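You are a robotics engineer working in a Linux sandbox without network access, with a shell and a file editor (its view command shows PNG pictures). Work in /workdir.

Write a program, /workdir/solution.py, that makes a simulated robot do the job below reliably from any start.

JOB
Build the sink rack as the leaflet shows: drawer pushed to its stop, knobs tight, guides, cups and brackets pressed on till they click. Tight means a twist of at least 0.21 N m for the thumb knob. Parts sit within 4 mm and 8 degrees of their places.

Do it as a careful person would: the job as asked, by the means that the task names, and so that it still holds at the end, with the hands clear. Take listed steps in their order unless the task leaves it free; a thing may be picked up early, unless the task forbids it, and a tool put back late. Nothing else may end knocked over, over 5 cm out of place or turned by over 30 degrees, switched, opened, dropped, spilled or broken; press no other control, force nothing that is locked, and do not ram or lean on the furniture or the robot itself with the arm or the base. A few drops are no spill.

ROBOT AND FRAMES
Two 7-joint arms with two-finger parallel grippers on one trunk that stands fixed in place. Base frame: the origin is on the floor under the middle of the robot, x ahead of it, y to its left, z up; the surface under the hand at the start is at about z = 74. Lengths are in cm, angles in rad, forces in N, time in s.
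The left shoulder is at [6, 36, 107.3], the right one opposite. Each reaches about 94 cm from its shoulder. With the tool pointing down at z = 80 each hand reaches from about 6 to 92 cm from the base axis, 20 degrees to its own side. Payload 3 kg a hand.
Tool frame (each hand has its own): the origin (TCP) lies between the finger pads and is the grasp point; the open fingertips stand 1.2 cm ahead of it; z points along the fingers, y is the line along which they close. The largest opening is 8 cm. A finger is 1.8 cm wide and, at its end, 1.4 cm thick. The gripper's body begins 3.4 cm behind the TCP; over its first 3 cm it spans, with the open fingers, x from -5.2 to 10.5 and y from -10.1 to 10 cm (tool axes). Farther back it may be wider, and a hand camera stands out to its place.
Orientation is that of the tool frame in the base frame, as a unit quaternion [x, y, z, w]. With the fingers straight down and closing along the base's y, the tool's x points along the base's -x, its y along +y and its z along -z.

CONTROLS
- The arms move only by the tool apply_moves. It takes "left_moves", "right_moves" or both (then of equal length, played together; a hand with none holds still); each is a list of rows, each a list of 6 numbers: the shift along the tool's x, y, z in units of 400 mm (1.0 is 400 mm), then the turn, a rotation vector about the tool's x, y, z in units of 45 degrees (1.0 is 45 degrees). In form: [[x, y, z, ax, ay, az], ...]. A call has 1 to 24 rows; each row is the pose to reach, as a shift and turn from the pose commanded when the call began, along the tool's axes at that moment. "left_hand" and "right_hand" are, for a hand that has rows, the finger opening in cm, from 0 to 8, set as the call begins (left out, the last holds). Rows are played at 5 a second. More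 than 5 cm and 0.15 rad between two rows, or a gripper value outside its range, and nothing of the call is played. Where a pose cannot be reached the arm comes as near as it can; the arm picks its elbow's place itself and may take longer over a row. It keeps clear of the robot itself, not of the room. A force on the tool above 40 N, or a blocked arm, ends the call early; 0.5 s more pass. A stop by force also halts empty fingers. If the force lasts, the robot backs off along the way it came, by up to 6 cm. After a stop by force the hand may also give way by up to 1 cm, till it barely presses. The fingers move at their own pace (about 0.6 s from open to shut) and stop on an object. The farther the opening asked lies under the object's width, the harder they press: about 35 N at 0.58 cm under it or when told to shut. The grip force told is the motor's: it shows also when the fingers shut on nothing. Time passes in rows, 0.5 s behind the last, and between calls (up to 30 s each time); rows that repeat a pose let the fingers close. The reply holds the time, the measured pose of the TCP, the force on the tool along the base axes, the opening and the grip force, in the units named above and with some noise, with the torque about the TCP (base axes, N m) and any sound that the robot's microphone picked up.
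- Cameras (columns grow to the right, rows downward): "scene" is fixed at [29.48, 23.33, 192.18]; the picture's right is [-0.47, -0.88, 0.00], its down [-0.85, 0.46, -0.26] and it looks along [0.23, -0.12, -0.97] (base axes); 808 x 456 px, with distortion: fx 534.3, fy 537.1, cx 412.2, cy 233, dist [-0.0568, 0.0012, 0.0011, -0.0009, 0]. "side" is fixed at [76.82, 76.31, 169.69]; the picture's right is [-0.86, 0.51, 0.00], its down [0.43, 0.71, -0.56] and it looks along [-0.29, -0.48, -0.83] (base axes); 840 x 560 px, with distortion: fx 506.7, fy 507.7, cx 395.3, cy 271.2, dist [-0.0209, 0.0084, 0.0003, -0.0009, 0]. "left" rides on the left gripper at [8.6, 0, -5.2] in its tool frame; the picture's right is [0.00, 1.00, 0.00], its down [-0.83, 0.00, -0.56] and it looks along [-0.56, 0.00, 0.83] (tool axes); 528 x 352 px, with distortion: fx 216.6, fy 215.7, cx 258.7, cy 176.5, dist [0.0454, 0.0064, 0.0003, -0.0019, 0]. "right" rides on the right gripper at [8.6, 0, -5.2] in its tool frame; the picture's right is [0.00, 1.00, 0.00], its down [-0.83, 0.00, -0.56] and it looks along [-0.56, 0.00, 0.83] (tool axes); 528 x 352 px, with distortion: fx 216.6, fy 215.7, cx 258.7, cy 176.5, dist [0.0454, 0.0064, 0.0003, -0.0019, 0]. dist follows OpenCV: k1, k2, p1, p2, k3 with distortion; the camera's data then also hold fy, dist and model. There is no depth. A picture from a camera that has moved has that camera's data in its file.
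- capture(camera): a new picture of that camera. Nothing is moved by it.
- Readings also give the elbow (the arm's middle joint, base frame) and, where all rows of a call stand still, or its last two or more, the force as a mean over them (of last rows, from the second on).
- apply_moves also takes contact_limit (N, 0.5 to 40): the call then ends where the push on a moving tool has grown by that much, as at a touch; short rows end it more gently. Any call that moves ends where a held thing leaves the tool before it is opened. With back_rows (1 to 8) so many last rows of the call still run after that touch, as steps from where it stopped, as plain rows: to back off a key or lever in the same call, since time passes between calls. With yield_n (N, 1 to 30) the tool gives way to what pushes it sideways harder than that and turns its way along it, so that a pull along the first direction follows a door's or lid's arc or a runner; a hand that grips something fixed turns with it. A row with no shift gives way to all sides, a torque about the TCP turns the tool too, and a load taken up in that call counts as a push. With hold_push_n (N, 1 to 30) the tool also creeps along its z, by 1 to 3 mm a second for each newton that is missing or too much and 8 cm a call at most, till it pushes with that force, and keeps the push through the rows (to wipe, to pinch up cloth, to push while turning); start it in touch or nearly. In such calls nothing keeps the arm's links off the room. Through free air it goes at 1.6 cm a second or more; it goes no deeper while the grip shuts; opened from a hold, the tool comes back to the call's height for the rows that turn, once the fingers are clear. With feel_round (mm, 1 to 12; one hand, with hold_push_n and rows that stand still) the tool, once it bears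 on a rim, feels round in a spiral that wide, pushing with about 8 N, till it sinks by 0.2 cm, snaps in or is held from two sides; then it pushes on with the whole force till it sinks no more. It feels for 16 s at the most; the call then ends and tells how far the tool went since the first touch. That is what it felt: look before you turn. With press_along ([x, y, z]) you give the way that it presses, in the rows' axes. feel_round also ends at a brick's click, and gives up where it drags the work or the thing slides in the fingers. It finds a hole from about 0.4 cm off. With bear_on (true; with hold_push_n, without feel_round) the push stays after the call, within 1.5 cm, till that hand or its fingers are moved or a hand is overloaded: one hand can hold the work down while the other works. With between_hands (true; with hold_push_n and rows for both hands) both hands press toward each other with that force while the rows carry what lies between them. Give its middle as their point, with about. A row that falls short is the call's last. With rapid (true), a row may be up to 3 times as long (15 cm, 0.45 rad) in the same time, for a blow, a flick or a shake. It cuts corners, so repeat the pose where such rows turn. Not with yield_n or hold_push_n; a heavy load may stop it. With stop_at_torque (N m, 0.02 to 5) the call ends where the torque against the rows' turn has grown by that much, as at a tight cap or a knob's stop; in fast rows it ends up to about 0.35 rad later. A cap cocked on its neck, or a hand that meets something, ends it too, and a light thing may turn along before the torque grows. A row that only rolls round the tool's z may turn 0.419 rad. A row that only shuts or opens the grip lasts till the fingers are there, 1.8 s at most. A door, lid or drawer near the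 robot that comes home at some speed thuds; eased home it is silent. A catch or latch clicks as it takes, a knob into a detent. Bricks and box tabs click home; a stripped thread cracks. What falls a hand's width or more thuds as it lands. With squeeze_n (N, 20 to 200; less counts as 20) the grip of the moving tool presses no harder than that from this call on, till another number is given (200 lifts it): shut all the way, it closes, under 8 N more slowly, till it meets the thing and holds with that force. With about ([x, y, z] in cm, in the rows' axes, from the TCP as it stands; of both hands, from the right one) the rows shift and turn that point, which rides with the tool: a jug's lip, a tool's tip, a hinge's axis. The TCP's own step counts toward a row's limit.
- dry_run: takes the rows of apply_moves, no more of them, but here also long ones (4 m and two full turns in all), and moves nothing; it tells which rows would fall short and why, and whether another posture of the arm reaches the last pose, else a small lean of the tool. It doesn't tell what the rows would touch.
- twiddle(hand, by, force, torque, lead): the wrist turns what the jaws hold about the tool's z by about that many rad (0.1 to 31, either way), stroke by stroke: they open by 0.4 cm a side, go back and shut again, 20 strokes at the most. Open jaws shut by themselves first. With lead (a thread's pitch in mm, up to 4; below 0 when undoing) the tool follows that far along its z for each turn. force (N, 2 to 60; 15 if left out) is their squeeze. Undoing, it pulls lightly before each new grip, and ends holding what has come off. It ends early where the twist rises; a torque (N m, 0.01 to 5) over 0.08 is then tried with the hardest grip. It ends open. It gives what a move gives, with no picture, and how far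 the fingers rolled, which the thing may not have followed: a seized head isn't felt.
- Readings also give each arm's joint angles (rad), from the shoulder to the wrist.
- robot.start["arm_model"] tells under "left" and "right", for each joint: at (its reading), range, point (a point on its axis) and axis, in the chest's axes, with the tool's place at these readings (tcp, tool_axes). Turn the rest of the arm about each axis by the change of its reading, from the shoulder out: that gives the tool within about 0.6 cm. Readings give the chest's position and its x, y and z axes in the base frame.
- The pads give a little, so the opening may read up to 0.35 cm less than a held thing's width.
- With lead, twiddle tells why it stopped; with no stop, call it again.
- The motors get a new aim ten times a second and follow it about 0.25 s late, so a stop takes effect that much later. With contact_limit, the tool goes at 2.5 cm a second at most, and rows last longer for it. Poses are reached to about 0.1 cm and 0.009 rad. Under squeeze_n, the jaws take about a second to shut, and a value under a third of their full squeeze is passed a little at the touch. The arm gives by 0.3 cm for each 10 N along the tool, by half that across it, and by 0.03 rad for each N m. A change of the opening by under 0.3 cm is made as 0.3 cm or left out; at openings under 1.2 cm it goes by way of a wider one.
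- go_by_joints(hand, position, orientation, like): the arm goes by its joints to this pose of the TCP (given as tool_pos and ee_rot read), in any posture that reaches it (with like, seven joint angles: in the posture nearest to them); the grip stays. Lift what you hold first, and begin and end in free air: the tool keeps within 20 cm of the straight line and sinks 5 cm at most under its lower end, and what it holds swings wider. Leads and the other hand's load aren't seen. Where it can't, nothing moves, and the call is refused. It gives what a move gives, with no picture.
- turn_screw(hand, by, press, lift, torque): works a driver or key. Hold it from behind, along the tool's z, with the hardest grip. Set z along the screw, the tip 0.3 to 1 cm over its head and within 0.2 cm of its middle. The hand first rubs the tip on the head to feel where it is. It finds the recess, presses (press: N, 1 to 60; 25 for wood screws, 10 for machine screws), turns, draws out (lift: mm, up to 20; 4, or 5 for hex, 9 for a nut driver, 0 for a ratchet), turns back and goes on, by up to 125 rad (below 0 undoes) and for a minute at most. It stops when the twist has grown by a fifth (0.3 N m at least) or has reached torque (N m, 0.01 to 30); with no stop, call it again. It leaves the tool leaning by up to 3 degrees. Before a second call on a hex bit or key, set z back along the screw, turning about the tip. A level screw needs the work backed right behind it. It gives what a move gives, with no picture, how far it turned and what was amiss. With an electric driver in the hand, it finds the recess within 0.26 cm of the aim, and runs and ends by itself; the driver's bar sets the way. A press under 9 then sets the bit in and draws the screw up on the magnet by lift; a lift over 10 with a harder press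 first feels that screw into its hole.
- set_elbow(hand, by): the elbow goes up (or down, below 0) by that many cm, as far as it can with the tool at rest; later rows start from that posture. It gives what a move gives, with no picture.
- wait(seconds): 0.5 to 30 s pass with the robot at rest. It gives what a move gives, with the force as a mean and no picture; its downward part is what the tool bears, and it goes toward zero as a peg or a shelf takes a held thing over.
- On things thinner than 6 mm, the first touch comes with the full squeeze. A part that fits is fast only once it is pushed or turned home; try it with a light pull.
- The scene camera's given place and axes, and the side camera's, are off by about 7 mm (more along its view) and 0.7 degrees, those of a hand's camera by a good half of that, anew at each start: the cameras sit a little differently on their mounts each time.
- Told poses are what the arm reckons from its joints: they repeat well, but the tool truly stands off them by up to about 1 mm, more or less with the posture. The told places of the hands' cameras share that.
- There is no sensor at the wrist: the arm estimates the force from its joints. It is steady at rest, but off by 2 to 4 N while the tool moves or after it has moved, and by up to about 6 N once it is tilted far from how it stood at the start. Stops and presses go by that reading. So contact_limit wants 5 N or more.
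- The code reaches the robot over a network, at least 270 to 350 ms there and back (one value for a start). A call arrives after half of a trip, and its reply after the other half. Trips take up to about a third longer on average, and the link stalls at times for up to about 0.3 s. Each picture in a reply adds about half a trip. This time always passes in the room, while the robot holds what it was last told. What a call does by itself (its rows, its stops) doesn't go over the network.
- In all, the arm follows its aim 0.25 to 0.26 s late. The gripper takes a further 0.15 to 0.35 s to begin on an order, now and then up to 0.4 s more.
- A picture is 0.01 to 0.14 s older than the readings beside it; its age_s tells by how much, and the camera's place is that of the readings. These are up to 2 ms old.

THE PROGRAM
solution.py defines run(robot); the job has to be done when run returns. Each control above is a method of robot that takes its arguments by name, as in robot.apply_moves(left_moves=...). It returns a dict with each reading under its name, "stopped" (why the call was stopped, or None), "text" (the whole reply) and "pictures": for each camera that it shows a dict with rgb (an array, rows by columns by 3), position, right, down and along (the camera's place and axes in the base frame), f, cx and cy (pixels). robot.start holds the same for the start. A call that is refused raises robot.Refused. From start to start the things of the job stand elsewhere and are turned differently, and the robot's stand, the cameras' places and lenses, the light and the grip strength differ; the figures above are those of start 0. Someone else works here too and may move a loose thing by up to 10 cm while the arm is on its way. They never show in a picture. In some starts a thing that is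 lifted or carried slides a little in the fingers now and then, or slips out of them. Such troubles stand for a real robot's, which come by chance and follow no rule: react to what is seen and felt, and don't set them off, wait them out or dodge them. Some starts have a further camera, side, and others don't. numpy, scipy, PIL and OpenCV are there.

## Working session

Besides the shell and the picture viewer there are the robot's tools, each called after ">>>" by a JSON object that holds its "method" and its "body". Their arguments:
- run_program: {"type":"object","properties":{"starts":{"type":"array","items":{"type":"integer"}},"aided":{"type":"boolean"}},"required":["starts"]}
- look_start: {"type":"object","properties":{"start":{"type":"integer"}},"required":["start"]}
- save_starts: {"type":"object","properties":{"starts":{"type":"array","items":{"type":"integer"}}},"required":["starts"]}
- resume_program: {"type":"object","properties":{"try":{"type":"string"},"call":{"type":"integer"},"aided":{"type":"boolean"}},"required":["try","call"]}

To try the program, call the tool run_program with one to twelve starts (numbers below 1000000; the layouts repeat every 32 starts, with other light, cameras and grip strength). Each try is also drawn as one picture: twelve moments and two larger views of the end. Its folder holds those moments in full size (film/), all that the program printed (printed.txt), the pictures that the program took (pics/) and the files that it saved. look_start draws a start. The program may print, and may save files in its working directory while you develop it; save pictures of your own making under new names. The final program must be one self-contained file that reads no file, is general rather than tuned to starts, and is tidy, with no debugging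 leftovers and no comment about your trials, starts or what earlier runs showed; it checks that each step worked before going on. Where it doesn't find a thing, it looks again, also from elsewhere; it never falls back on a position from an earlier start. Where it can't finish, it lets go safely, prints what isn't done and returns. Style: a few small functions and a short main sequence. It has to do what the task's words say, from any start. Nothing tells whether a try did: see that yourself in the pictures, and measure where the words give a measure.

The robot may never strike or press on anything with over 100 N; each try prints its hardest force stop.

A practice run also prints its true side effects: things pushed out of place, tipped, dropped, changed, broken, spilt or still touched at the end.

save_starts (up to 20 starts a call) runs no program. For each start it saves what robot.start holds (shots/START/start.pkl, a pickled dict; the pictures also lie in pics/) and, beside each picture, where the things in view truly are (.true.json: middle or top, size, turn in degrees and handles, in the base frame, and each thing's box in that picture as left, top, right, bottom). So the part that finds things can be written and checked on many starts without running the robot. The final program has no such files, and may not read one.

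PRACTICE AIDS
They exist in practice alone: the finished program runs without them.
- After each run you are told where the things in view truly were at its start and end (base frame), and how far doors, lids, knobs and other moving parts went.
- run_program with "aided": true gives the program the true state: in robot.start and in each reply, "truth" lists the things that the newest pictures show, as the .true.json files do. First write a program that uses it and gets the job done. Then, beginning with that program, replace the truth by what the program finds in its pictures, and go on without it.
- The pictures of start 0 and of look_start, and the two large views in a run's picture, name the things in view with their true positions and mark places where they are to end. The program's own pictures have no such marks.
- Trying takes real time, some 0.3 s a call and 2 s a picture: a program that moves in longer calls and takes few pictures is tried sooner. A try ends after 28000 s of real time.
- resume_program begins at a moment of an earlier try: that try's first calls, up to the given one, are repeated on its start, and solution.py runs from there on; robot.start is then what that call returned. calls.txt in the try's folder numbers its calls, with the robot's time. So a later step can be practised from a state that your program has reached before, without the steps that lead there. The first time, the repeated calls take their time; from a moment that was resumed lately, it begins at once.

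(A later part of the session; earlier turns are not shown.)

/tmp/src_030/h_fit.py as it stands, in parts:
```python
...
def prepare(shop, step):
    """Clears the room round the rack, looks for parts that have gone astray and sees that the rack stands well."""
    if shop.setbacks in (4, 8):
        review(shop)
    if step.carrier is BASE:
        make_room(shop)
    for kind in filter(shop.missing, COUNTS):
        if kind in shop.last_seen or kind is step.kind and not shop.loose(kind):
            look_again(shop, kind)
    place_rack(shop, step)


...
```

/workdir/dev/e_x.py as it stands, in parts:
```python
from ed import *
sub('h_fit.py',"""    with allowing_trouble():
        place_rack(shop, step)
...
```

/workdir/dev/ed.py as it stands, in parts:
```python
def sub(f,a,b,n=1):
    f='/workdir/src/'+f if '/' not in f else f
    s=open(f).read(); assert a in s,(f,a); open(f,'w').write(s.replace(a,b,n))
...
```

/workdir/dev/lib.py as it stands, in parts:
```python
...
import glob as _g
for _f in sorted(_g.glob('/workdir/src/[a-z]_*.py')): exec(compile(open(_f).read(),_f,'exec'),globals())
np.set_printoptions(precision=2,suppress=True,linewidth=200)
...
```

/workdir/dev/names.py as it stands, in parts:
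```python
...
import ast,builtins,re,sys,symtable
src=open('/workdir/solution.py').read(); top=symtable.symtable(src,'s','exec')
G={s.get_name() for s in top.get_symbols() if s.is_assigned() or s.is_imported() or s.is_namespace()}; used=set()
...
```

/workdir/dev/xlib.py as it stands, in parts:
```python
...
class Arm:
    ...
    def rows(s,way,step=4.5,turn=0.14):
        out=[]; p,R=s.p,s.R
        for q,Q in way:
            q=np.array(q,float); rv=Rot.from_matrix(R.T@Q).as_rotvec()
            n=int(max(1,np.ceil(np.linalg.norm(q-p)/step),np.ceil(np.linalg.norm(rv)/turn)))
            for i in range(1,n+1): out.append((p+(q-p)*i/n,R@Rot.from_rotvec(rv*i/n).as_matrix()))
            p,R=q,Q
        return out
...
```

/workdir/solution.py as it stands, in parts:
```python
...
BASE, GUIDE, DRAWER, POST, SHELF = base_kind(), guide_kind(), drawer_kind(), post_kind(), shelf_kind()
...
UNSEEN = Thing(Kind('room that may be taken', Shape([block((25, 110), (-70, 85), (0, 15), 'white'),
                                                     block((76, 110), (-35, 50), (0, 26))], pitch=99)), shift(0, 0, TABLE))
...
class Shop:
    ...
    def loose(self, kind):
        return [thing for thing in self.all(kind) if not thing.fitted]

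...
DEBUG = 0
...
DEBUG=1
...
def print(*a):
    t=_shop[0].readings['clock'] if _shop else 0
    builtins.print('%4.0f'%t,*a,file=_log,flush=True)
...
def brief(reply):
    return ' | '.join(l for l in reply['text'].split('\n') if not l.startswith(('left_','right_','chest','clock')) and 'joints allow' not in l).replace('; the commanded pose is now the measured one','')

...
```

```bash
cd /workdir/dev && cat > final.py <<'E'
"""writes solution.py without the debugging lines"""
import glob,re
text=''.join(open(f).read() for f in sorted(glob.glob('/workdir/src/[a-z]_*.py')))
text=''.join(l for l in text.splitlines(True) if not l.lstrip().startswith('DEBUG'))
text=re.sub(r'    reply = (arm\.play\(\[arm\.pose\] \* rows.*)\n    return reply\n',r'    return \1\n',text)
text=re.sub(r"    stopped = (arm\.play\(between\(arm\.pose, goal, step\).*)\n    return not stopped\n",r'    return not \1\n',text)
assert 'DEBUG' not in text and 'brief(' not in text and '.number' not in text
compile(text,'s','exec'); open('/workdir/solution.py','w').write(text); print(text.count('\n'),'lines')
E
python final.py; cat names.py; python names.py; python -m pyflakes ../solution.py 2>&1 | head; sed -n 1,210p ../solution.py
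```

```text
2535 lines
"""undefined global names and unknown attributes in solution.py"""
import ast,builtins,re,sys,symtable
src=open('/workdir/solution.py').read(); top=symtable.symtable(src,'s','exec')
G={s.get_name() for s in top.get_symbols() if s.is_assigned() or s.is_imported() or s.is_namespace()}; used=set()
def walk(t):
    for s in t.get_symbols():
        if s.is_referenced() and (s.is_global() or t is top):
            used.add(s.get_name())
            if s.get_name() not in G and not hasattr(builtins,s.get_name()): print('undefined',s.get_name(),'in',t.get_name())
    for c in t.get_children(): walk(c)
walk(top); print('unused',sorted(G-used))
tree=ast.parse(src); defs={}
for n in ast.walk(tree):
    if isinstance(n,ast.FunctionDef): defs.setdefault(n.name,[]).append(n)
attrs=set(defs)|{n.attr for n in ast.walk(tree) if isinstance(n,ast.Attribute) and isinstance(n.ctx,ast.Store)}|{n.target.id for n in ast.walk(tree) if isinstance(n,ast.AnnAssign)}
for n in ast.walk(tree):
    if isinstance(n,ast.Attribute) and isinstance(n.value,ast.Name) and n.value.id in('shop','arm','giver','taker','step','thing','grip','view','kind','relief') and n.attr not in attrs: print('attr',n.value.id,n.attr,n.lineno)
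    if isinstance(n,ast.Call) and isinstance(n.func,ast.Name) and len(defs.get(n.func.id,[]))==1 and not any(isinstance(a,ast.Starred) for a in n.args):
        a=defs[n.func.id][0].args; k=len(n.args)+len(n.keywords)
        if k<len(a.args)-len(a.defaults) or (k>len(a.args) and not a.vararg and not a.kwarg): print('args',n.func.id,n.lineno)
unused ['run']
args all 1322
args all 342
args all 1098
args all 1954
args all 2218
python3.13: No module named pyflakes
"""Builds the sink rack with two arms, guided by the hand cameras.

Every part is found by fitting its model to pictures. A part that lies the wrong way for its place is
passed from hand to hand until one hand has a grip that can fit it. Lengths are in cm; a pose is a
4 x 4 matrix.
"""
import contextlib
import copy
import functools
import itertools
from dataclasses import dataclass, field, replace

import cv2
import numpy as np
from scipy.linalg import eigh
from scipy.ndimage import map_coordinates
from scipy.spatial.transform import Rotation

cv2.setNumThreads(1)
RANDOM = np.random.default_rng(0)
X, Y, Z = np.eye(3)
SAME = np.eye(4)
TABLE, TABLE_DEPTH = 74.0, 70.0


class Trouble(Exception):
    """A step did not go as it should."""


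class Blocked(Trouble):
    """An arm has no way to where it was to go."""


# ------------------------------------------------------------------ geometry

def unit(v):
    return v / (np.linalg.norm(v, axis=-1, keepdims=True) + 1e-12)


def shift(*v):
    pose = np.eye(4)
    pose[:3, 3] = np.ravel(v)
    return pose


def turn(axis, degrees):
    pose = np.eye(4)
    pose[:3, :3] = cv2.Rodrigues(unit(np.asarray(axis, float)) * np.radians(degrees))[0]
    return pose


def frame(origin, approach, closing):
    """Pose with its z along `approach` and its y toward `closing`."""
    z = unit(np.asarray(approach, float))
    y = unit(closing - np.dot(closing, z) * z)
    pose = shift(origin)
    pose[:3, :3] = np.column_stack([np.cross(y, z), y, z])
    return pose


def inv(pose):
    return np.linalg.inv(pose)


def carry(pose, points):
    """The points as one pose, or each of many poses, carries them."""
    points = np.asarray(points, float)
    origin = pose[..., :3, 3] if points.ndim == 1 else pose[..., None, :3, 3]
    return points @ np.swapaxes(pose[..., :3, :3], -1, -2) + origin


def twist(pose):
    """Shift and rotation vector of a pose."""
    return np.concatenate([pose[..., :3, 3], Rotation.from_matrix(pose[..., :3, :3]).as_rotvec()], axis=-1)


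def untwist(six):
    pose = shift(six[:3])
    pose[:3, :3] = cv2.Rodrigues(np.array(six[3:], float))[0]
    return pose


def gap(a, b):
    """Distance and angle (degrees) between two poses."""
    six = twist(inv(a) @ b)
    return np.linalg.norm(six[:3]), np.degrees(np.linalg.norm(six[3:]))


def raised(pose, height):
    return shift(0, 0, height) @ pose


def backed(pose, distance):
    return pose @ shift(0, 0, -distance)


def spaced(a, b, pitch):
    """Points at the middles of equal steps from a to b."""
    count = max(1, int(round(np.linalg.norm(b - a) / pitch)))
    return a + np.outer((np.arange(count) + 0.5) / count, b - a)


def circle(radius, a=0.0, b=0.0, sides=20):
    angles = np.arange(sides) * 2 * np.pi / sides
    return np.c_[a + radius * np.cos(angles), b + radius * np.sin(angles)]


def oblong(xs, ys):
    return [(xs[0], ys[0]), (xs[1], ys[0]), (xs[1], ys[1]), (xs[0], ys[1])]


def about(middle, half):
    return middle - half, middle + half


def anticlockwise(outline):
    flat = np.array(outline, float)
    return flat if cv2.contourArea(flat.astype(np.float32), oriented=True) > 0 else flat[::-1]


class Prism:
    """A convex outline drawn out along one axis; `curved` marks an outline that stands for a curve."""

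    def __init__(self, outline, span, tint=None, axis=2, curved=False):
        flat, up = anticlockwise(outline), np.eye(3)[axis]
        bottom, top = (np.roll(np.c_[flat, np.full(len(flat), level)], axis + 1, axis=1) for level in sorted(span))
        sides = unit(np.cross(np.roll(bottom, -1, axis=0) - bottom, up))
        self.tint, self.corners = tint, np.vstack([bottom, top])
        self.normals = np.vstack([sides, -up, up])
        self.offsets = np.r_[(sides * bottom).sum(1), -up @ bottom[0], up @ top[0]]
        self.edges = []
        for i, j in zip(range(len(flat)), np.roll(range(len(flat)), -1)):
            self.edges += [(bottom[i], bottom[j], sides[i], -up, False), (top[i], top[j], sides[i], up, False),
                           (bottom[j], top[j], sides[i], sides[j], curved)]


def block(xs, ys, zs, tint=None):
    return Prism(oblong(xs, ys), zs, tint)


def cylinder(radius, span, tint=None, at=(0, 0), axis=2):
    return Prism(circle(radius, *at), span, tint, axis, curved=True)


def walls(xs, ys, zs, thick, tint=None):
    inner = (ys[0] + thick, ys[1] - thick)
    return [block(xs, (ys[0], inner[0]), zs, tint), block(xs, (inner[1], ys[1]), zs, tint),
            block((xs[0], xs[0] + thick), inner, zs, tint), block((xs[1] - thick, xs[1]), inner, zs, tint)]


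class Shape:
    """A union of prisms, with points along its edges. `marks` are patches on top: (outline, height, tint)."""

    def __init__(self, pieces, marks=(), pitch=0.3):
        self.pieces = pieces
        self.corners = np.vstack([piece.corners for piece in pieces])
        self.middle = (self.corners.min(0) + self.corners.max(0)) / 2
        self.radius = np.linalg.norm(self.corners - self.middle, axis=1).max()
        self.normals = np.vstack([piece.normals for piece in pieces])
        self.offsets = np.concatenate([piece.offsets for piece in pieces])
        self.firsts = np.cumsum([0] + [len(piece.offsets) for piece in pieces[:-1]])
        self.patches = [(piece.corners, piece.tint) for piece in pieces if piece.tint]
        edges = [(*edge, False) for piece in pieces for edge in piece.edges]
        for outline, height, tint in marks:
            ring = np.c_[anticlockwise(outline), np.full(len(outline), height)]
            self.patches.append((ring, tint))
            edges += [(a, b, Z, Z, False, True) for a, b in zip(ring, np.roll(ring, -1, axis=0))]
        self.patch_corners = np.array([corner for corners, _ in self.patches for corner in corners])
        self.patch_firsts = np.cumsum([0] + [len(corners) for corners, _ in self.patches])
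        runs = [spaced(a, b, pitch) for a, b, *_ in edges]
        points, edge_of = np.vstack(runs), np.repeat(np.arange(len(edges)), [len(run) for run in runs])
        start, end, face_a, face_b, curved, mark = (np.array(column)[edge_of] for column in zip(*edges))
        along = unit(end - start)
        keep = mark | np.where(curved, self.depth(points + 0.01 * face_a) > 0, self.is_crease(points, along, face_a))
        self.points, self.along, self.face_a, self.face_b, self.curved = (column[keep] for column in (points, along, face_a, face_b, curved))

    def depth(self, points):
        """About the distance from the surface, below zero inside."""
        return np.maximum.reduceat(points @ self.normals.T - self.offsets, self.firsts, axis=1).min(1)

    def is_crease(self, points, along, face):
        """Whether the union really has an edge there, not a seam in a flat face or inside it."""
        across = np.cross(along, face)
        angles = (np.arange(24) + 0.5) * np.pi / 12
        inside = sum(self.depth(points + 0.02 * (np.cos(a) * face + np.sin(a) * across)) < 1e-6 for a in angles)
        return (inside != 12) & (inside < 23)

    def hides(self, points, eye, margin=-0.012):
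        """Whether the shape, grown by the margin, lies between each point and the eye."""
        near = points @ self.normals.T - self.offsets - margin
        slope = (eye @ self.normals.T - self.offsets - margin) - near
        crossing = -near / np.where(np.abs(slope) < 1e-9, 1e-9, slope)
        enter = np.maximum.reduceat(np.where(slope < -1e-9, crossing, 0.0), self.firsts, axis=1)
        leave = np.minimum.reduceat(np.where(slope < -1e-9, 1.0, crossing), self.firsts, axis=1)
        return (enter < np.minimum(leave, 1.0)).any(1)

    def seen_from(self, eye):
        """Indices of the edge points that show from the eye."""
        to_eye = eye - self.points
        front_a, front_b = (to_eye * self.face_a).sum(1) > 0, (to_eye * self.face_b).sum(1) > 0
        index = np.flatnonzero(np.where(self.curved, front_a != front_b, front_a | front_b))
        return index[~self.hides(self.points[index], eye)]


# ------------------------------------------------------------------ the hand

FINGERTIP, HALF_FINGER, WIDEST = 1.2, 0.9, 8.0
BODY = np.array([[(-2.2, -10.1, -5.0), (2.2, 10.1, -3.4)], [(-3.1, -10.1, -10.3), (3.1, 10.1, -5.0)],
                 [(3.0, -2.0, -9.5), (10.5, 2.0, -4.8)], [(-5.2, -1.8, -8.8), (-3.0, 1.8, -4.6)],
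                 [(-4.4, -4.4, -26.0), (4.4, 4.4, -10.3)]]) + [(-0.5, -0.5, -0.5), (0.5, 0.5, 0.2)]
```

```bash
cd /workdir/dev && python - <<'E'
from ed import *
sub('h_fit.py',"if kind in shop.last_seen or kind is step.kind and not shop.loose(kind):","if kind in shop.last_seen or kind is POST or kind is step.kind and not shop.loose(kind):")
E
python final.py && python names.py | head -3 && cp -r ../src /tmp/src_031
timeout 500 python sim.py 1 16 2>&1 | tail -5
```

```text
2535 lines
unused ['run']
args all 1322
args all 342
1 (23s) DRAG guide[70 -33] by [-0 -6]; DRAG guide[71 -23] by [-0 -17]; bracket[52 -43] w2.0 c5/18; rod[44 -36] w1.0 c6/11
16 (31s) aside drawer[78 -14]>[57  8]; DRAG guide[91 -20] by [-2  1]; guide[89 -20] w7.6 c11/14; DRAG guide[89 -9] by [-1 -2]; guide[88 -11] w7.6 c9/14; SHIFT base [-6  2] c1
```

>>> {"method": "run_program", "body": {"starts": [99,100,101,103,104,105,106,107,108,109,110,111]}}

```text
start 99: the program ran to its end; ended at 3366 s after 1236 calls; force stops 0; side effects: none; picture: runs/031_start99/film.png
truly, at the start (base frame, cm): rack base middle [58.7, 8.4, 75.9], turned -87.0 degrees; rack drawer middle [62.7, -19.0, 77.4], turned -90.0 degrees; rack post middle [51.4, 47.8, 81.4], turned -87.0 degrees; rack post middle [51.8, 41.5, 81.4], turned -87.0 degrees; rack post middle [52.1, 35.1, 81.4], turned -87.0 degrees; rack post middle [52.5, 28.7, 81.4], turned -87.0 degrees; rack shelf middle [63.9, 38.9, 76.0], turned -87.0 degrees; rag rod middle [37.4, -20.1, 74.7], turned 88.0 degrees; drawer guide middle [54.8, -44.3, 74.5], turned 37.0 degrees; drawer guide middle [41.2, -43.3, 74.5], turned -36.0 degrees; thumb knob middle [35.8, 35.3, 75.4], turned 157.0 degrees; thumb knob middle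 [55.3, 56.3, 75.3], turned -38.0 degrees; thumb knob middle [43.3, 35.3, 75.8], turned 12.0 degrees; thumb knob middle [44.9, 9.0, 75.4], turned -93.0 degrees; brush cup middle [42.7, -3.9, 76.4], turned 0.0 degrees; rail bracket middle [67.5, -44.4, 74.8], turned -75.0 degrees
truly, at the end (base frame, cm): rack base middle [58.7, 8.4, 75.9], turned -86.0 degrees; rack drawer middle [58.9, 8.5, 78.4], turned -86.0 degrees; rack post middle [53.8, -2.9, 82.4], turned 2.0 degrees; rack post middle [64.7, -2.2, 82.4], turned 1.0 degrees; rack post middle [63.4, 19.7, 82.4], turned -88.0 degrees; rack post middle [52.4, 19.0, 82.4], turned -89.0 degrees; rack shelf middle [58.6, 8.4, 89.5], turned -86.0 degrees; rag rod middle [48.7, 7.7, 89.5], turned 94.0 degrees; drawer guide middle [58.0, 17.3, 76.0], turned -86.0 degrees; drawer guide middle [59.1, -0.5, 76.0], turned 94.0 degrees; thumb knob middle [63.4, 19.7, 90.3], turned -31.0 degrees; thumb knob middle [52.4, 19.0, 90.3], turned -148.0 degrees; thumb knob middle [53.8, -2.9, 90.3], turned -30.0 degrees; thumb knob middle [64.7, -2.2, 90.3], turned -58.0 degrees; brush cup middle [68.1, 4.8, 88.3], turned -86.0 degrees; rail bracket middle [49.6, 13.7, 90.1], turned -87.0 degrees
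the right camera cannot be calibrated
the other arm is in the way
the left hand did not get hold of the knob
the knob has left the left hand
the knob has left the left hand
the rod has left the left hand
The rack is built.

start 100: the program ran to its end; ended at 2680 s after 953 calls; force stops 1, the hardest at 40 N; side effects: none; picture: runs/031_start100/film.png
truly, at the start (base frame, cm): rack base middle [60.9, 12.5, 75.9], turned -97.0 degrees; rack drawer middle [62.7, -14.0, 77.4], turned -90.0 degrees; rack post middle [50.3, 52.6, 81.4], turned -90.0 degrees; rack post middle [50.3, 46.2, 81.4], turned -90.0 degrees; rack post middle [50.3, 39.8, 81.4], turned -90.0 degrees; rack post middle [50.3, 33.4, 81.4], turned -90.0 degrees; rack shelf middle [62.3, 43.0, 76.0], turned -90.0 degrees; rag rod middle [40.6, -23.3, 75.1], turned 91.0 degrees; drawer guide middle [75.7, -29.4, 74.5], turned -8.0 degrees; drawer guide middle [53.5, -36.9, 74.5], turned -113.0 degrees; thumb knob middle [50.3, 65.7, 75.4], turned 138.0 degrees; thumb knob middle [44.2, 44.3, 75.8], turned -144.0 degrees; thumb knob middle [36.2, 47.2, 75.4], turned -170.0 degrees; thumb knob middle [44.9, 16.4, 75.4], turned 162.0 degrees; brush cup middle [70.3, -41.2, 76.4], turned -145.0 degrees; rail bracket middle [74.5, -13.3, 74.8], turned 84.0 degrees
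truly, at the end (base frame, cm): rack base middle [60.9, 12.4, 75.9], turned -97.0 degrees; rack drawer middle [61.1, 12.4, 78.4], turned -97.0 degrees; rack post middle [67.5, 22.7, 82.4], turned -9.0 degrees; rack post middle [65.0, 0.8, 82.4], turned 171.0 degrees; rack post middle [56.6, 24.0, 82.4], turned 171.0 degrees; rack post middle [54.1, 2.1, 82.4], turned 81.0 degrees; rack shelf middle [60.8, 12.5, 89.5], turned -96.0 degrees; rag rod middle [51.1, 13.5, 89.5], turned 84.0 degrees; drawer guide middle [61.8, 21.2, 76.0], turned 83.0 degrees; drawer guide middle [59.8, 3.6, 76.0], turned -97.0 degrees; thumb knob middle [67.5, 22.7, 90.3], turned -45.0 degrees; thumb knob middle [65.0, 0.8, 90.3], turned -31.0 degrees; thumb knob middle [54.1, 2.1, 90.3], turned -78.0 degrees; thumb knob middle [56.6, 24.0, 90.3], turned 124.0 degrees; brush cup middle [69.6, 7.3, 88.3], turned -97.0 degrees; rail bracket middle [51.6, 7.7, 90.1], turned -97.0 degrees
the other arm is in the way
the right hand did not get hold of the rod
The rack is built.

start 101: the program ran to its end; ended at 2912 s after 1058 calls; force stops 3, the hardest at 40 N; side effects: none; picture: runs/031_start101/film.png
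truly, at the start (base frame, cm): rack base middle [70.7, -4.1, 75.9], turned -83.0 degrees; rack drawer middle [77.7, -29.0, 77.4], turned -90.0 degrees; rack post middle [63.0, 35.7, 81.4], turned -90.0 degrees; rack post middle [62.9, 29.3, 81.4], turned -90.0 degrees; rack post middle [62.9, 22.9, 81.4], turned -90.0 degrees; rack post middle [62.9, 16.5, 81.4], turned -90.0 degrees; rack shelf middle [74.9, 26.1, 76.0], turned -90.0 degrees; rag rod middle [60.5, -39.4, 75.5], turned 65.0 degrees; drawer guide middle [81.2, -45.5, 75.8], turned -90.0 degrees; drawer guide middle [51.9, -37.5, 74.5], turned 179.0 degrees; thumb knob middle [71.3, 45.8, 75.4], turned 84.0 degrees; thumb knob middle [53.0, 28.4, 75.9], turned -25.0 degrees; thumb knob middle [59.8, 41.5, 75.4], turned 88.0 degrees; thumb knob middle [53.6, -2.7, 75.4], turned 152.0 degrees; brush cup middle [53.9, -12.8, 76.4], turned 29.0 degrees; rail bracket middle [52.6, -46.1, 74.8], turned -88.0 degrees
truly, at the end (base frame, cm): rack base middle [68.4, -5.0, 75.9], turned -82.0 degrees; rack drawer middle [68.6, -5.0, 78.4], turned -82.0 degrees; rack post middle [72.2, 6.6, 82.4], turned -83.0 degrees; rack post middle [61.3, 5.0, 82.4], turned -83.0 degrees; rack post middle [64.5, -16.7, 82.4], turned 6.0 degrees; rack post middle [75.3, -15.1, 82.4], turned -83.0 degrees; rack shelf middle [68.4, -5.1, 89.5], turned -82.0 degrees; rag rod middle [58.6, -6.3, 89.5], turned 98.0 degrees; drawer guide middle [69.6, -13.9, 76.0], turned -82.0 degrees; thumb knob middle [72.2, 6.6, 90.3], turned 3.0 degrees; thumb knob middle [61.3, 5.0, 90.3], turned 33.0 degrees; thumb knob middle [64.5, -16.7, 90.3], turned -149.0 degrees; thumb knob middle [75.3, -15.1, 90.3], turned 153.0 degrees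; brush cup middle [76.9, 0.4, 88.3], turned -82.0 degrees; rail bracket middle [58.9, -0.6, 90.1], turned -82.0 degrees; brush cup middle [78.2, -7.9, 88.3], turned -81.0 degrees
the other arm is in the way
the right hand did not get hold of the knob
the other arm is in the way
the other arm is in the way
the other arm is in the way
the right hand did not get hold of the knob
the knob is not where it was
The rack is built.

start 103: the program ran to its end; ended at 2636 s after 903 calls; force stops 0; side effects: none; picture: runs/031_start103/film.png
truly, at the start (base frame, cm): rack base middle [63.7, 8.6, 75.9], turned -88.0 degrees; rack drawer middle [67.7, -19.0, 77.4], turned -90.0 degrees; rack post middle [56.7, 47.7, 81.4], turned -87.0 degrees; rack post middle [57.1, 41.3, 81.4], turned -87.0 degrees; rack post middle [57.4, 34.9, 81.4], turned -87.0 degrees; rack post middle [57.7, 28.5, 81.4], turned -87.0 degrees; rack shelf middle [69.2, 38.7, 76.0], turned -87.0 degrees; rag rod middle [66.7, -40.5, 74.7], turned 156.0 degrees; drawer guide middle [48.4, -44.4, 74.5], turned -61.0 degrees; drawer guide middle [56.2, -42.1, 74.5], turned 10.0 degrees; thumb knob middle [41.3, 42.2, 75.4], turned 179.0 degrees; thumb knob middle [50.9, 39.1, 75.8], turned 71.0 degrees; thumb knob middle [44.6, 50.0, 75.7], turned 141.0 degrees; thumb knob middle [47.9, 3.9, 75.4], turned -157.0 degrees; brush cup middle [53.4, -13.6, 77.9], turned -90.0 degrees; rail bracket middle [79.7, -14.0, 74.8], turned -83.0 degrees
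truly, at the end (base frame, cm): rack base middle [63.5, 8.5, 75.9], turned -88.0 degrees; rack drawer middle [63.7, 8.4, 78.4], turned -88.0 degrees; rack post middle [69.3, -2.3, 82.4], turned 0.0 degrees; rack post middle [57.5, 19.3, 82.4], turned -89.0 degrees; rack post middle [68.6, 19.7, 82.4], turned -89.0 degrees; rack post middle [58.3, -2.7, 82.4], turned 0.0 degrees; rack shelf middle [63.5, 8.6, 89.5], turned -88.0 degrees; rag rod middle [53.7, 8.4, 89.5], turned -88.0 degrees; drawer guide middle [63.8, -0.4, 76.0], turned -87.0 degrees; drawer guide middle [63.1, 17.4, 76.0], turned 92.0 degrees; thumb knob middle [68.6, 19.7, 90.3], turned 73.0 degrees; thumb knob middle [69.3, -2.3, 90.3], turned -174.0 degrees; thumb knob middle [58.3, -2.7, 90.3], turned 146.0 degrees; thumb knob middle [57.5, 19.3, 90.3], turned -178.0 degrees; brush cup middle [72.6, 13.3, 88.3], turned -87.0 degrees; rail bracket middle [54.6, 14.1, 90.1], turned -88.0 degrees
the other arm is in the way
The rack is built.

start 104: the program ran to its end; ended at 2631 s after 906 calls; force stops 0; side effects: none; picture: runs/031_start104/film.png
truly, at the start (base frame, cm): rack base middle [69.7, 12.2, 75.9], turned -91.0 degrees; rack drawer middle [72.7, -14.0, 77.4], turned -90.0 degrees; rack post middle [60.3, 52.6, 81.4], turned -90.0 degrees; rack post middle [60.3, 46.2, 81.4], turned -90.0 degrees; rack post middle [60.3, 39.8, 81.4], turned -90.0 degrees; rack post middle [60.3, 33.4, 81.4], turned -90.0 degrees; rack shelf middle [72.3, 43.0, 76.0], turned -90.0 degrees; rag rod middle [50.3, -32.9, 75.5], turned 83.0 degrees; drawer guide middle [79.9, -31.5, 75.7], turned -163.0 degrees; drawer guide middle [86.6, -37.8, 74.5], turned 12.0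 degrees; thumb knob middle [47.8, 34.3, 75.6], turned -141.0 degrees; thumb knob middle [50.5, 44.6, 75.9], turned -37.0 degrees; thumb knob middle [73.9, 61.3, 75.4], turned 106.0 degrees; thumb knob middle [54.3, 9.9, 75.4], turned -179.0 degrees; brush cup middle [55.7, -0.2, 76.4], turned -90.0 degrees; rail bracket middle [47.9, -2.6, 74.8], turned -147.0 degrees
truly, at the end (base frame, cm): rack base middle [70.0, 12.3, 75.9], turned -91.0 degrees; rack drawer middle [70.1, 12.2, 78.4], turned -91.0 degrees; rack post middle [64.6, 23.4, 82.4], turned -3.0 degrees; rack post middle [64.2, 1.4, 82.4], turned -93.0 degrees; rack post middle [75.2, 1.2, 82.4], turned -93.0 degrees; rack post middle [75.5, 23.2, 82.4], turned -92.0 degrees; rack shelf middle [69.9, 12.3, 89.5], turned -91.0 degrees; rag rod middle [60.0, 12.6, 89.5], turned 89.0 degrees; drawer guide middle [70.0, 21.2, 76.0], turned 89.0 degrees; drawer guide middle [69.7, 3.4, 76.0], turned -91.0 degrees; thumb knob middle [64.6, 23.4, 90.3], turned -155.0 degrees; thumb knob middle [64.2, 1.4, 90.3], turned 58.0 degrees; thumb knob middle [75.2, 1.2, 90.3], turned 145.0 degrees; thumb knob middle [75.5, 23.2, 90.3], turned -153.0 degrees; brush cup middle [79.1, 7.9, 88.3], turned -91.0 degrees; rail bracket middle [61.3, 18.2, 90.1], turned -91.0 degrees
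the other arm is in the way
The rack is built.

start 105: the program ran to its end; ended at 2949 s after 1053 calls; force stops 0; side effects: none; picture: runs/031_start105/film.png
truly, at the start (base frame, cm): rack base middle [68.8, 7.5, 75.9], turned -90.0 degrees; rack drawer middle [72.7, -19.0, 77.4], turned -90.0 degrees; rack post middle [60.3, 47.6, 81.4], turned -90.0 degrees; rack post middle [60.3, 41.2, 81.4], turned -90.0 degrees; rack post middle [60.3, 34.8, 81.4], turned -90.0 degrees; rack post middle [60.3, 28.4, 81.4], turned -90.0 degrees; rack shelf middle [72.3, 38.0, 76.0], turned -90.0 degrees; rag rod middle [76.1, -42.2, 74.7], turned 143.0 degrees; drawer guide middle [58.7, -18.9, 74.9], turned 69.0 degrees; drawer guide middle [57.7, -43.2, 74.5], turned -27.0 degrees; thumb knob middle [51.1, 59.8, 75.4], turned -150.0 degrees; thumb knob middle [52.4, 46.0, 75.9], turned -97.0 degrees; thumb knob middle [46.6, 28.8, 75.4], turned -55.0 degrees; thumb knob middle [80.5, 21.8, 75.4], turned 176.0 degrees; brush cup middle [56.6, -4.6, 76.4], turned -84.0 degrees; rail bracket middle [45.1, -34.2, 74.8], turned -122.0 degrees
truly, at the end (base frame, cm): rack base middle [68.9, 7.6, 75.9], turned -90.0 degrees; rack drawer middle [69.1, 7.6, 78.4], turned -90.0 degrees; rack post middle [63.3, -3.5, 82.4], turned -1.0 degrees; rack post middle [74.3, -3.4, 82.4], turned 88.0 degrees; rack post middle [74.3, 18.6, 82.4], turned -92.0 degrees; rack post middle [63.3, 18.6, 82.4], turned -92.0 degrees; rack shelf middle [68.8, 7.5, 89.5], turned -89.0 degrees; rag rod middle [58.9, 7.5, 89.5], turned -89.0 degrees; drawer guide middle [68.8, 16.5, 76.0], turned -90.0 degrees; drawer guide middle [68.8, -1.3, 76.0], turned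 90.0 degrees; thumb knob middle [74.3, 18.6, 90.3], turned 109.0 degrees; thumb knob middle [63.3, 18.6, 90.3], turned 141.0 degrees; thumb knob middle [63.3, -3.5, 90.3], turned 32.0 degrees; thumb knob middle [74.3, -3.4, 90.3], turned -152.0 degrees; brush cup middle [78.0, 11.8, 88.3], turned -89.0 degrees; rail bracket middle [60.1, 13.2, 90.1], turned -89.0 degrees
there is no way to take the cup
the other arm is in the way
the other arm is in the way
the other arm is in the way
the knob has left the left hand
The rack is built.

start 106: the program ran to its end; ended at 2759 s after 957 calls; force stops 0; side effects: none; picture: runs/031_start106/film.png
truly, at the start (base frame, cm): rack base middle [58.3, 13.6, 75.9], turned -88.0 degrees; rack drawer middle [60.2, -13.1, 77.4], turned -6.0 degrees; rack post middle [50.3, 52.6, 81.4], turned -90.0 degrees; rack post middle [50.3, 46.2, 81.4], turned -90.0 degrees; rack post middle [50.3, 39.8, 81.4], turned -90.0 degrees; rack post middle [50.3, 33.4, 81.4], turned -90.0 degrees; rack shelf middle [62.3, 43.0, 76.0], turned -90.0 degrees; rag rod middle [37.1, -27.2, 74.7], turned -83.0 degrees; drawer guide middle [61.7, -41.3, 74.5], turned -93.0 degrees; drawer guide middle [40.6, 0.6, 74.5], turned 101.0 degrees; thumb knob middle [45.6, 52.0, 75.8], turned 176.0 degrees; thumb knob middle [62.0, 59.9, 75.3], turned -35.0 degrees; thumb knob middle [73.0, 24.1, 75.4], turned -90.0 degrees; thumb knob middle [45.1, 17.0, 75.4], turned 137.0 degrees; brush cup middle [48.4, -8.6, 77.9], turned -90.0 degrees; rail bracket middle [51.4, -43.2, 74.8], turned -40.0 degrees
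truly, at the end (base frame, cm): rack base middle [58.4, 13.5, 75.9], turned -88.0 degrees; rack drawer middle [58.6, 13.5, 78.4], turned -88.0 degrees; rack post middle [63.5, 24.7, 82.4], turned 0.0 degrees; rack post middle [64.2, 2.7, 82.4], turned -90.0 degrees; rack post middle [52.5, 24.3, 82.4], turned -90.0 degrees; rack post middle [53.2, 2.4, 82.4], turned 0.0 degrees; rack shelf middle [58.3, 13.5, 89.5], turned -88.0 degrees; rag rod middle [48.5, 12.9, 89.5], turned 93.0 degrees; drawer guide middle [58.0, 22.4, 76.0], turned 92.0 degrees; drawer guide middle [58.6, 4.6, 76.0], turned 92.0 degrees; thumb knob middle [52.5, 24.3, 90.3], turned 15.0 degrees; thumb knob middle [53.2, 2.4, 90.3], turned -154.0 degrees; thumb knob middle [63.5, 24.7, 90.3], turned -37.0 degrees; thumb knob middle [64.2, 2.7, 90.3], turned -6.0 degrees; brush cup middle [67.4, 18.1, 88.3], turned -87.0 degrees; rail bracket middle [49.4, 19.0, 90.1], turned -88.0 degrees
the other arm is in the way
The rack is built.

start 107: the program ran to its end; ended at 3100 s after 1118 calls; force stops 0; side effects: none; picture: runs/031_start107/film.png
truly, at the start (base frame, cm): rack base middle [65.7, 5.3, 75.9], turned -87.0 degrees; rack drawer middle [67.7, -19.0, 77.4], turned -90.0 degrees; rack post middle [55.3, 47.6, 81.4], turned -90.0 degrees; rack post middle [55.3, 41.2, 81.4], turned -90.0 degrees; rack post middle [55.3, 34.8, 81.4], turned -90.0 degrees; rack post middle [55.3, 28.4, 81.4], turned -90.0 degrees; rack shelf middle [67.3, 38.0, 76.0], turned -90.0 degrees; rag rod middle [41.2, -17.8, 74.7], turned 89.0 degrees; drawer guide middle [42.6, -33.3, 75.2], turned -180.0 degrees; drawer guide middle [81.2, -37.6, 74.5], turned -26.0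 degrees; thumb knob middle [47.6, 56.4, 75.4], turned -81.0 degrees; thumb knob middle [53.0, 60.0, 75.4], turned 126.0 degrees; thumb knob middle [42.0, 50.5, 75.4], turned -174.0 degrees; thumb knob middle [54.3, 3.8, 75.4], turned -9.0 degrees; brush cup middle [56.2, -12.5, 77.1], turned -89.0 degrees; rail bracket middle [51.5, -3.8, 74.8], turned 136.0 degrees
truly, at the end (base frame, cm): rack base middle [65.7, 5.5, 75.9], turned -88.0 degrees; rack drawer middle [65.9, 5.4, 78.4], turned -88.0 degrees; rack post middle [60.6, -5.7, 82.4], turned -90.0 degrees; rack post middle [71.5, -5.3, 82.4], turned -89.0 degrees; rack post middle [70.7, 16.7, 82.4], turned -89.0 degrees; rack post middle [59.7, 16.2, 82.4], turned 91.0 degrees; rack shelf middle [65.7, 5.3, 89.5], turned -88.0 degrees; rag rod middle [55.9, 4.9, 89.5], turned 92.0 degrees; drawer guide middle [66.0, -3.4, 76.0], turned -88.0 degrees; thumb knob middle [71.5, -5.3, 90.3], turned 153.0 degrees; thumb knob middle [59.7, 16.2, 90.3], turned 25.0 degrees; thumb knob middle [60.6, -5.7, 90.3], turned 173.0 degrees; thumb knob middle [70.7, 16.7, 90.3], turned -65.0 degrees; brush cup middle [75.1, 1.5, 88.3], turned -88.0 degrees; rail bracket middle [56.7, 10.8, 90.1], turned -87.0 degrees; brush cup middle [74.7, 9.9, 88.3], turned -88.0 degrees
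the knob has left the right hand
the post has left the left hand
the other arm is in the way
the bracket has left the right hand
The rack is built.

start 108: the program ran to its end; ended at 3320 s after 1151 calls; force stops 0; side effects: none; picture: runs/031_start108/film.png
truly, at the start (base frame, cm): rack base middle [55.4, -3.3, 75.9], turned -93.0 degrees; rack drawer middle [57.7, -29.0, 77.4], turned -90.0 degrees; rack post middle [45.3, 37.6, 81.4], turned -90.0 degrees; rack post middle [45.3, 31.2, 81.4], turned -90.0 degrees; rack post middle [45.3, 24.8, 81.4], turned -90.0 degrees; rack post middle [45.3, 18.4, 81.4], turned -90.0 degrees; rack shelf middle [57.3, 28.0, 76.0], turned -90.0 degrees; rag rod middle [63.5, -51.8, 74.7], turned 152.0 degrees; drawer guide middle [44.7, -54.1, 74.5], turned 112.0 degrees; drawer guide middle [45.8, -42.0, 74.9], turned 8.0 degrees; thumb knob middle [36.6, 21.9, 75.8], turned -29.0 degrees; thumb knob middle [31.8, 28.7, 75.4], turned -94.0 degrees; thumb knob middle [40.9, 30.7, 75.8], turned 172.0 degrees; thumb knob middle [36.6, 0.9, 75.4], turned 86.0 degrees; brush cup middle [43.4, -23.6, 77.9], turned -90.0 degrees; rail bracket middle [68.6, -6.8, 74.8], turned -102.0 degrees
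truly, at the end (base frame, cm): rack base middle [55.3, -3.2, 75.9], turned -93.0 degrees; rack drawer middle [55.5, -3.3, 78.4], turned -93.0 degrees; rack post middle [49.1, -13.9, 82.4], turned -5.0 degrees; rack post middle [50.4, 8.1, 82.4], turned 85.0 degrees; rack post middle [61.3, 7.5, 82.4], turned -95.0 degrees; rack post middle [60.1, -14.5, 82.4], turned 85.0 degrees; rack shelf middle [55.2, -3.3, 89.5], turned -93.0 degrees; rag rod middle [45.4, -2.8, 89.5], turned -93.0 degrees; drawer guide middle [55.7, 5.7, 76.0], turned -93.0 degrees; drawer guide middle [54.7, -12.1, 76.0], turned 87.0 degrees; thumb knob middle [49.1, -13.9, 90.3], turned -130.0 degrees; thumb knob middle [61.3, 7.5, 90.3], turned 169.0 degrees; thumb knob middle [60.1, -14.5, 90.3], turned 156.0 degrees; thumb knob middle [50.4, 8.1, 90.3], turned -114.0 degrees; brush cup middle [64.6, 0.4, 88.3], turned -93.0 degrees; rail bracket middle [46.8, 2.9, 90.1], turned -93.0 degrees
the shelf has left the right hand
the other arm is in the way
the other arm is in the way
The rack is built.

start 109: the program ran to its end; ended at 3081 s after 1099 calls; force stops 0; side effects: none; picture: runs/031_start109/film.png
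truly, at the start (base frame, cm): rack base middle [58.3, 5.4, 75.9], turned -88.0 degrees; rack drawer middle [62.7, -19.0, 77.4], turned -90.0 degrees; rack post middle [51.8, 47.6, 81.4], turned -88.0 degrees; rack post middle [52.0, 41.2, 81.4], turned -88.0 degrees; rack post middle [52.2, 34.8, 81.4], turned -88.0 degrees; rack post middle [52.4, 28.4, 81.4], turned -88.0 degrees; rack shelf middle [64.1, 38.4, 76.0], turned -88.0 degrees; rag rod middle [50.2, -41.3, 74.7], turned 165.0 degrees; drawer guide middle [49.8, -10.9, 75.8], turned -74.0 degrees; drawer guide middle [42.8, -32.0, 74.9], turned -34.0 degrees; thumb knob middle [41.9, 47.0, 75.9], turned 16.0 degrees; thumb knob middle [37.5, 39.7, 75.4], turned 155.0 degrees; thumb knob middle [48.0, 52.2, 75.7], turned 124.0 degrees; thumb knob middle [40.9, 9.0, 75.4], turned -134.0 degrees; brush cup middle [69.3, -41.9, 76.4], turned -113.0 degrees; rail bracket middle [42.3, -10.7, 75.6], turned -90.0 degrees
truly, at the end (base frame, cm): rack base middle [58.4, 5.3, 75.9], turned -88.0 degrees; rack drawer middle [58.6, 5.2, 78.4], turned -88.0 degrees; rack post middle [52.5, 16.1, 82.4], turned 0.0 degrees; rack post middle [64.2, -5.5, 82.4], turned 0.0 degrees; rack post middle [63.5, 16.4, 82.4], turned -90.0 degrees; rack post middle [53.2, -5.9, 82.4], turned -90.0 degrees; rack shelf middle [58.4, 5.2, 89.5], turned -88.0 degrees; rag rod middle [48.5, 5.0, 89.5], turned 92.0 degrees; drawer guide middle [58.6, -3.6, 76.0], turned -88.0 degrees; drawer guide middle [58.0, 14.2, 76.0], turned -88.0 degrees; thumb knob middle [64.2, -5.5, 90.3], turned 41.0 degrees; thumb knob middle [52.5, 16.1, 90.3], turned -52.0 degrees; thumb knob middle [53.2, -5.9, 90.3], turned 152.0 degrees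; thumb knob middle [63.5, 16.4, 90.3], turned 91.0 degrees; brush cup middle [67.4, 9.8, 88.3], turned -88.0 degrees; rail bracket middle [49.4, 10.7, 90.1], turned -88.0 degrees
the other arm is in the way
the knob has left the left hand
the bracket has left the right hand
the other arm is in the way
The rack is built.

start 110: the program ran to its end; ended at 2726 s after 965 calls; force stops 0; side effects: none; picture: runs/031_start110/film.png
truly, at the start (base frame, cm): rack base middle [61.0, 11.6, 75.9], turned -81.0 degrees; rack drawer middle [62.7, -14.0, 77.4], turned -90.0 degrees; rack post middle [50.3, 52.6, 81.4], turned -90.0 degrees; rack post middle [50.3, 46.2, 81.4], turned -90.0 degrees; rack post middle [50.3, 39.8, 81.4], turned -90.0 degrees; rack post middle [50.3, 33.4, 81.4], turned -90.0 degrees; rack shelf middle [62.3, 43.0, 76.0], turned -90.0 degrees; rag rod middle [74.2, -13.2, 74.7], turned -101.0 degrees; drawer guide middle [41.5, -36.2, 74.5], turned 84.0 degrees; drawer guide middle [75.4, -28.0, 74.5], turned -7.0 degrees; thumb knob middle [37.0, 47.7, 75.4], turned -93.0 degrees; thumb knob middle [72.5, 40.9, 75.7], turned 7.0 degrees; thumb knob middle [45.3, 62.5, 75.4], turned 161.0 degrees; thumb knob middle [44.3, 22.8, 75.4], turned 45.0 degrees; brush cup middle [42.9, -0.6, 76.4], turned 74.0 degrees; rail bracket middle [68.7, -36.9, 74.8], turned -169.0 degrees
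truly, at the end (base frame, cm): rack base middle [68.9, 14.2, 75.9], turned -94.0 degrees; rack drawer middle [69.1, 14.3, 78.4], turned -94.0 degrees; rack post middle [75.2, 24.7, 82.4], turned -6.0 degrees; rack post middle [73.4, 2.8, 82.4], turned -6.0 degrees; rack post middle [64.2, 25.6, 82.4], turned -7.0 degrees; rack post middle [62.5, 3.7, 82.4], turned 83.0 degrees; rack shelf middle [68.9, 14.3, 89.5], turned -94.0 degrees; rag rod middle [59.1, 14.9, 89.5], turned 86.0 degrees; drawer guide middle [68.1, 5.3, 76.0], turned 86.0 degrees; drawer guide middle [69.5, 23.1, 76.0], turned -94.0 degrees; thumb knob middle [62.5, 3.7, 90.3], turned 127.0 degrees; thumb knob middle [64.2, 25.6, 90.3], turned 149.0 degrees; thumb knob middle [73.4, 2.8, 90.3], turned 150.0 degrees; thumb knob middle [75.2, 24.7, 90.3], turned -14.0 degrees; brush cup middle [78.4, 17.8, 88.3], turned -94.0 degrees; rail bracket middle [59.8, 9.1, 90.1], turned -94.0 degrees
the right arm finds no way
the other arm is in the way
the other arm is in the way
the other arm is in the way
the other arm is in the way
The rack is built.

start 111: the program ran to its end; ended at 2825 s after 1046 calls; force stops 0; side effects: none; picture: runs/031_start111/film.png
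truly, at the start (base frame, cm): rack base middle [65.0, 10.2, 75.9], turned -85.0 degrees; rack drawer middle [67.7, -19.0, 77.4], turned -90.0 degrees; rack post middle [54.6, 48.5, 81.4], turned -90.0 degrees; rack post middle [54.5, 42.1, 81.4], turned -90.0 degrees; rack post middle [54.5, 35.7, 81.4], turned -90.0 degrees; rack post middle [54.5, 29.3, 81.4], turned -90.0 degrees; rack shelf middle [66.5, 38.9, 76.0], turned -90.0 degrees; rag rod middle [40.9, -19.2, 74.7], turned 97.0 degrees; drawer guide middle [67.2, -41.2, 74.5], turned -83.0 degrees; drawer guide middle [50.8, -42.9, 74.5], turned -69.0 degrees; thumb knob middle [52.7, 62.1, 75.4], turned 173.0 degrees; thumb knob middle [42.6, 32.8, 75.7], turned 169.0 degrees; thumb knob middle [42.4, 15.1, 75.4], turned -88.0 degrees; thumb knob middle [48.4, 19.4, 75.4], turned -112.0 degrees; brush cup middle [53.4, -13.6, 77.9], turned -90.0 degrees; rail bracket middle [56.9, -33.5, 75.2], turned 85.0 degrees
truly, at the end (base frame, cm): rack base middle [64.7, 10.4, 75.9], turned -87.0 degrees; rack drawer middle [64.9, 10.4, 78.4], turned -87.0 degrees; rack post middle [70.6, -0.3, 82.4], turned 1.0 degrees; rack post middle [58.6, 21.1, 82.4], turned -89.0 degrees; rack post middle [69.6, 21.7, 82.4], turned -89.0 degrees; rack post middle [59.6, -0.9, 82.4], turned -89.0 degrees; rack shelf middle [64.6, 10.4, 89.5], turned -87.0 degrees; rag rod middle [54.8, 10.1, 89.5], turned 93.0 degrees; drawer guide middle [64.2, 19.3, 76.0], turned -87.0 degrees; drawer guide middle [65.0, 1.5, 76.0], turned 93.0 degrees; thumb knob middle [70.6, -0.3, 90.3], turned 167.0 degrees; thumb knob middle [58.6, 21.1, 90.3], turned -31.0 degrees; thumb knob middle [69.6, 21.7, 90.3], turned -149.0 degrees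; thumb knob middle [59.6, -0.9, 90.3], turned -8.0 degrees; brush cup middle [73.7, 15.0, 88.3], turned -88.0 degrees; rail bracket middle [56.2, 4.2, 90.1], turned -87.0 degrees
the left hand did not get hold of the guide
the left hand did not get hold of the guide
the other arm is in the way
the other arm is in the way
the other arm is in the way
the rod does not sit right
The rack is built.
```

```bash
cd /workdir && cp solution.py /tmp/solution_031.py; ls runs/031_start110 runs/031_start110/film; head -c 1500 runs/031_start110/calls.txt; for s in 99 100 101 103 104 105 106 107 108 109 110 111; do echo $s $(grep -c snap runs/031_start$s/calls.txt) $(grep -c "torque asked" runs/031_start$s/calls.txt); done
```

```text
runs/031_start110:
calls.txt
film
film.png
pics
printed.txt
solution.py

runs/031_start110/film:
00_0s.png
01_81s.png
02_127s.png
03_262s.png
04_411s.png
05_629s.png
06_868s.png
07_1212s.png
08_1589s.png
09_1979s.png
10_2329s.png
11_2726s.png
1 2.8 s apply_moves
2 3.2 s capture
3 5.9 s apply_moves
4 6.3 s capture
5 9.1 s apply_moves
6 9.5 s capture
7 12.2 s apply_moves
8 12.6 s capture
9 15.3 s apply_moves
10 15.7 s capture
11 18.7 s apply_moves
12 19.0 s capture
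13 22.1 s apply_moves
14 22.5 s capture
15 27.8 s apply_moves
16 30.3 s apply_moves
17 30.6 s capture
18 33.7 s apply_moves
19 34.1 s capture
20 36.8 s apply_moves
21 37.1 s capture
22 40.0 s apply_moves
23 40.4 s capture
24 45.7 s apply_moves
25 50.2 s apply_moves
26 50.5 s capture
27 81.4 s apply_moves
28 86.5 s apply_moves
29 87.6 s apply_moves
30 87.9 s capture
31 91.6 s apply_moves
32 92.0 s capture
33 95.6 s apply_moves
34 96.0 s capture
35 98.8 s apply_moves
36 99.2 s capture
37 101.9 s apply_moves
38 102.2 s capture
39 108.0 s apply_moves
40 109.1 s apply_moves
41 113.2 s apply_moves
42 113.6 s capture
43 117.5 s apply_moves
44 117.9 s capture
45 121.5 s apply_moves
46 121.9 s capture
47 127.2 s apply_moves
48 130.9 s apply_moves
49 131.3 s capture
50 133.5 s apply_moves
51 133.9 s capture
52 167.9 s apply_moves
53 168.2 s capture
54 171.9 s apply_moves
55 172.2 s capture
56 175.8 s apply_moves
57 176.2 s capture
58 180.6 s apply_moves
59 181.0 s capture
60 186.4 s apply_moves
61 186.8 s capture
62 191.0 s apply_moves
63 191.3 s capture
64 194.9 s apply_moves
65 195.2 s capture
66 198.9 s apply_moves
67 199.2 s capture
68 202.7 s apply_moves
69 203.1 s capture
70 207.6 s apply_moves
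71 207.9 s capture
72 212.8 s apply_moves
73 213.2 s capture
74 299 0 0
100 0 0
101 0 0
103 0 0
104 0 0
105 0 0
106 0 0
107 0 0
108 0 0
109 0 0
110 0 0
111 0 0
```

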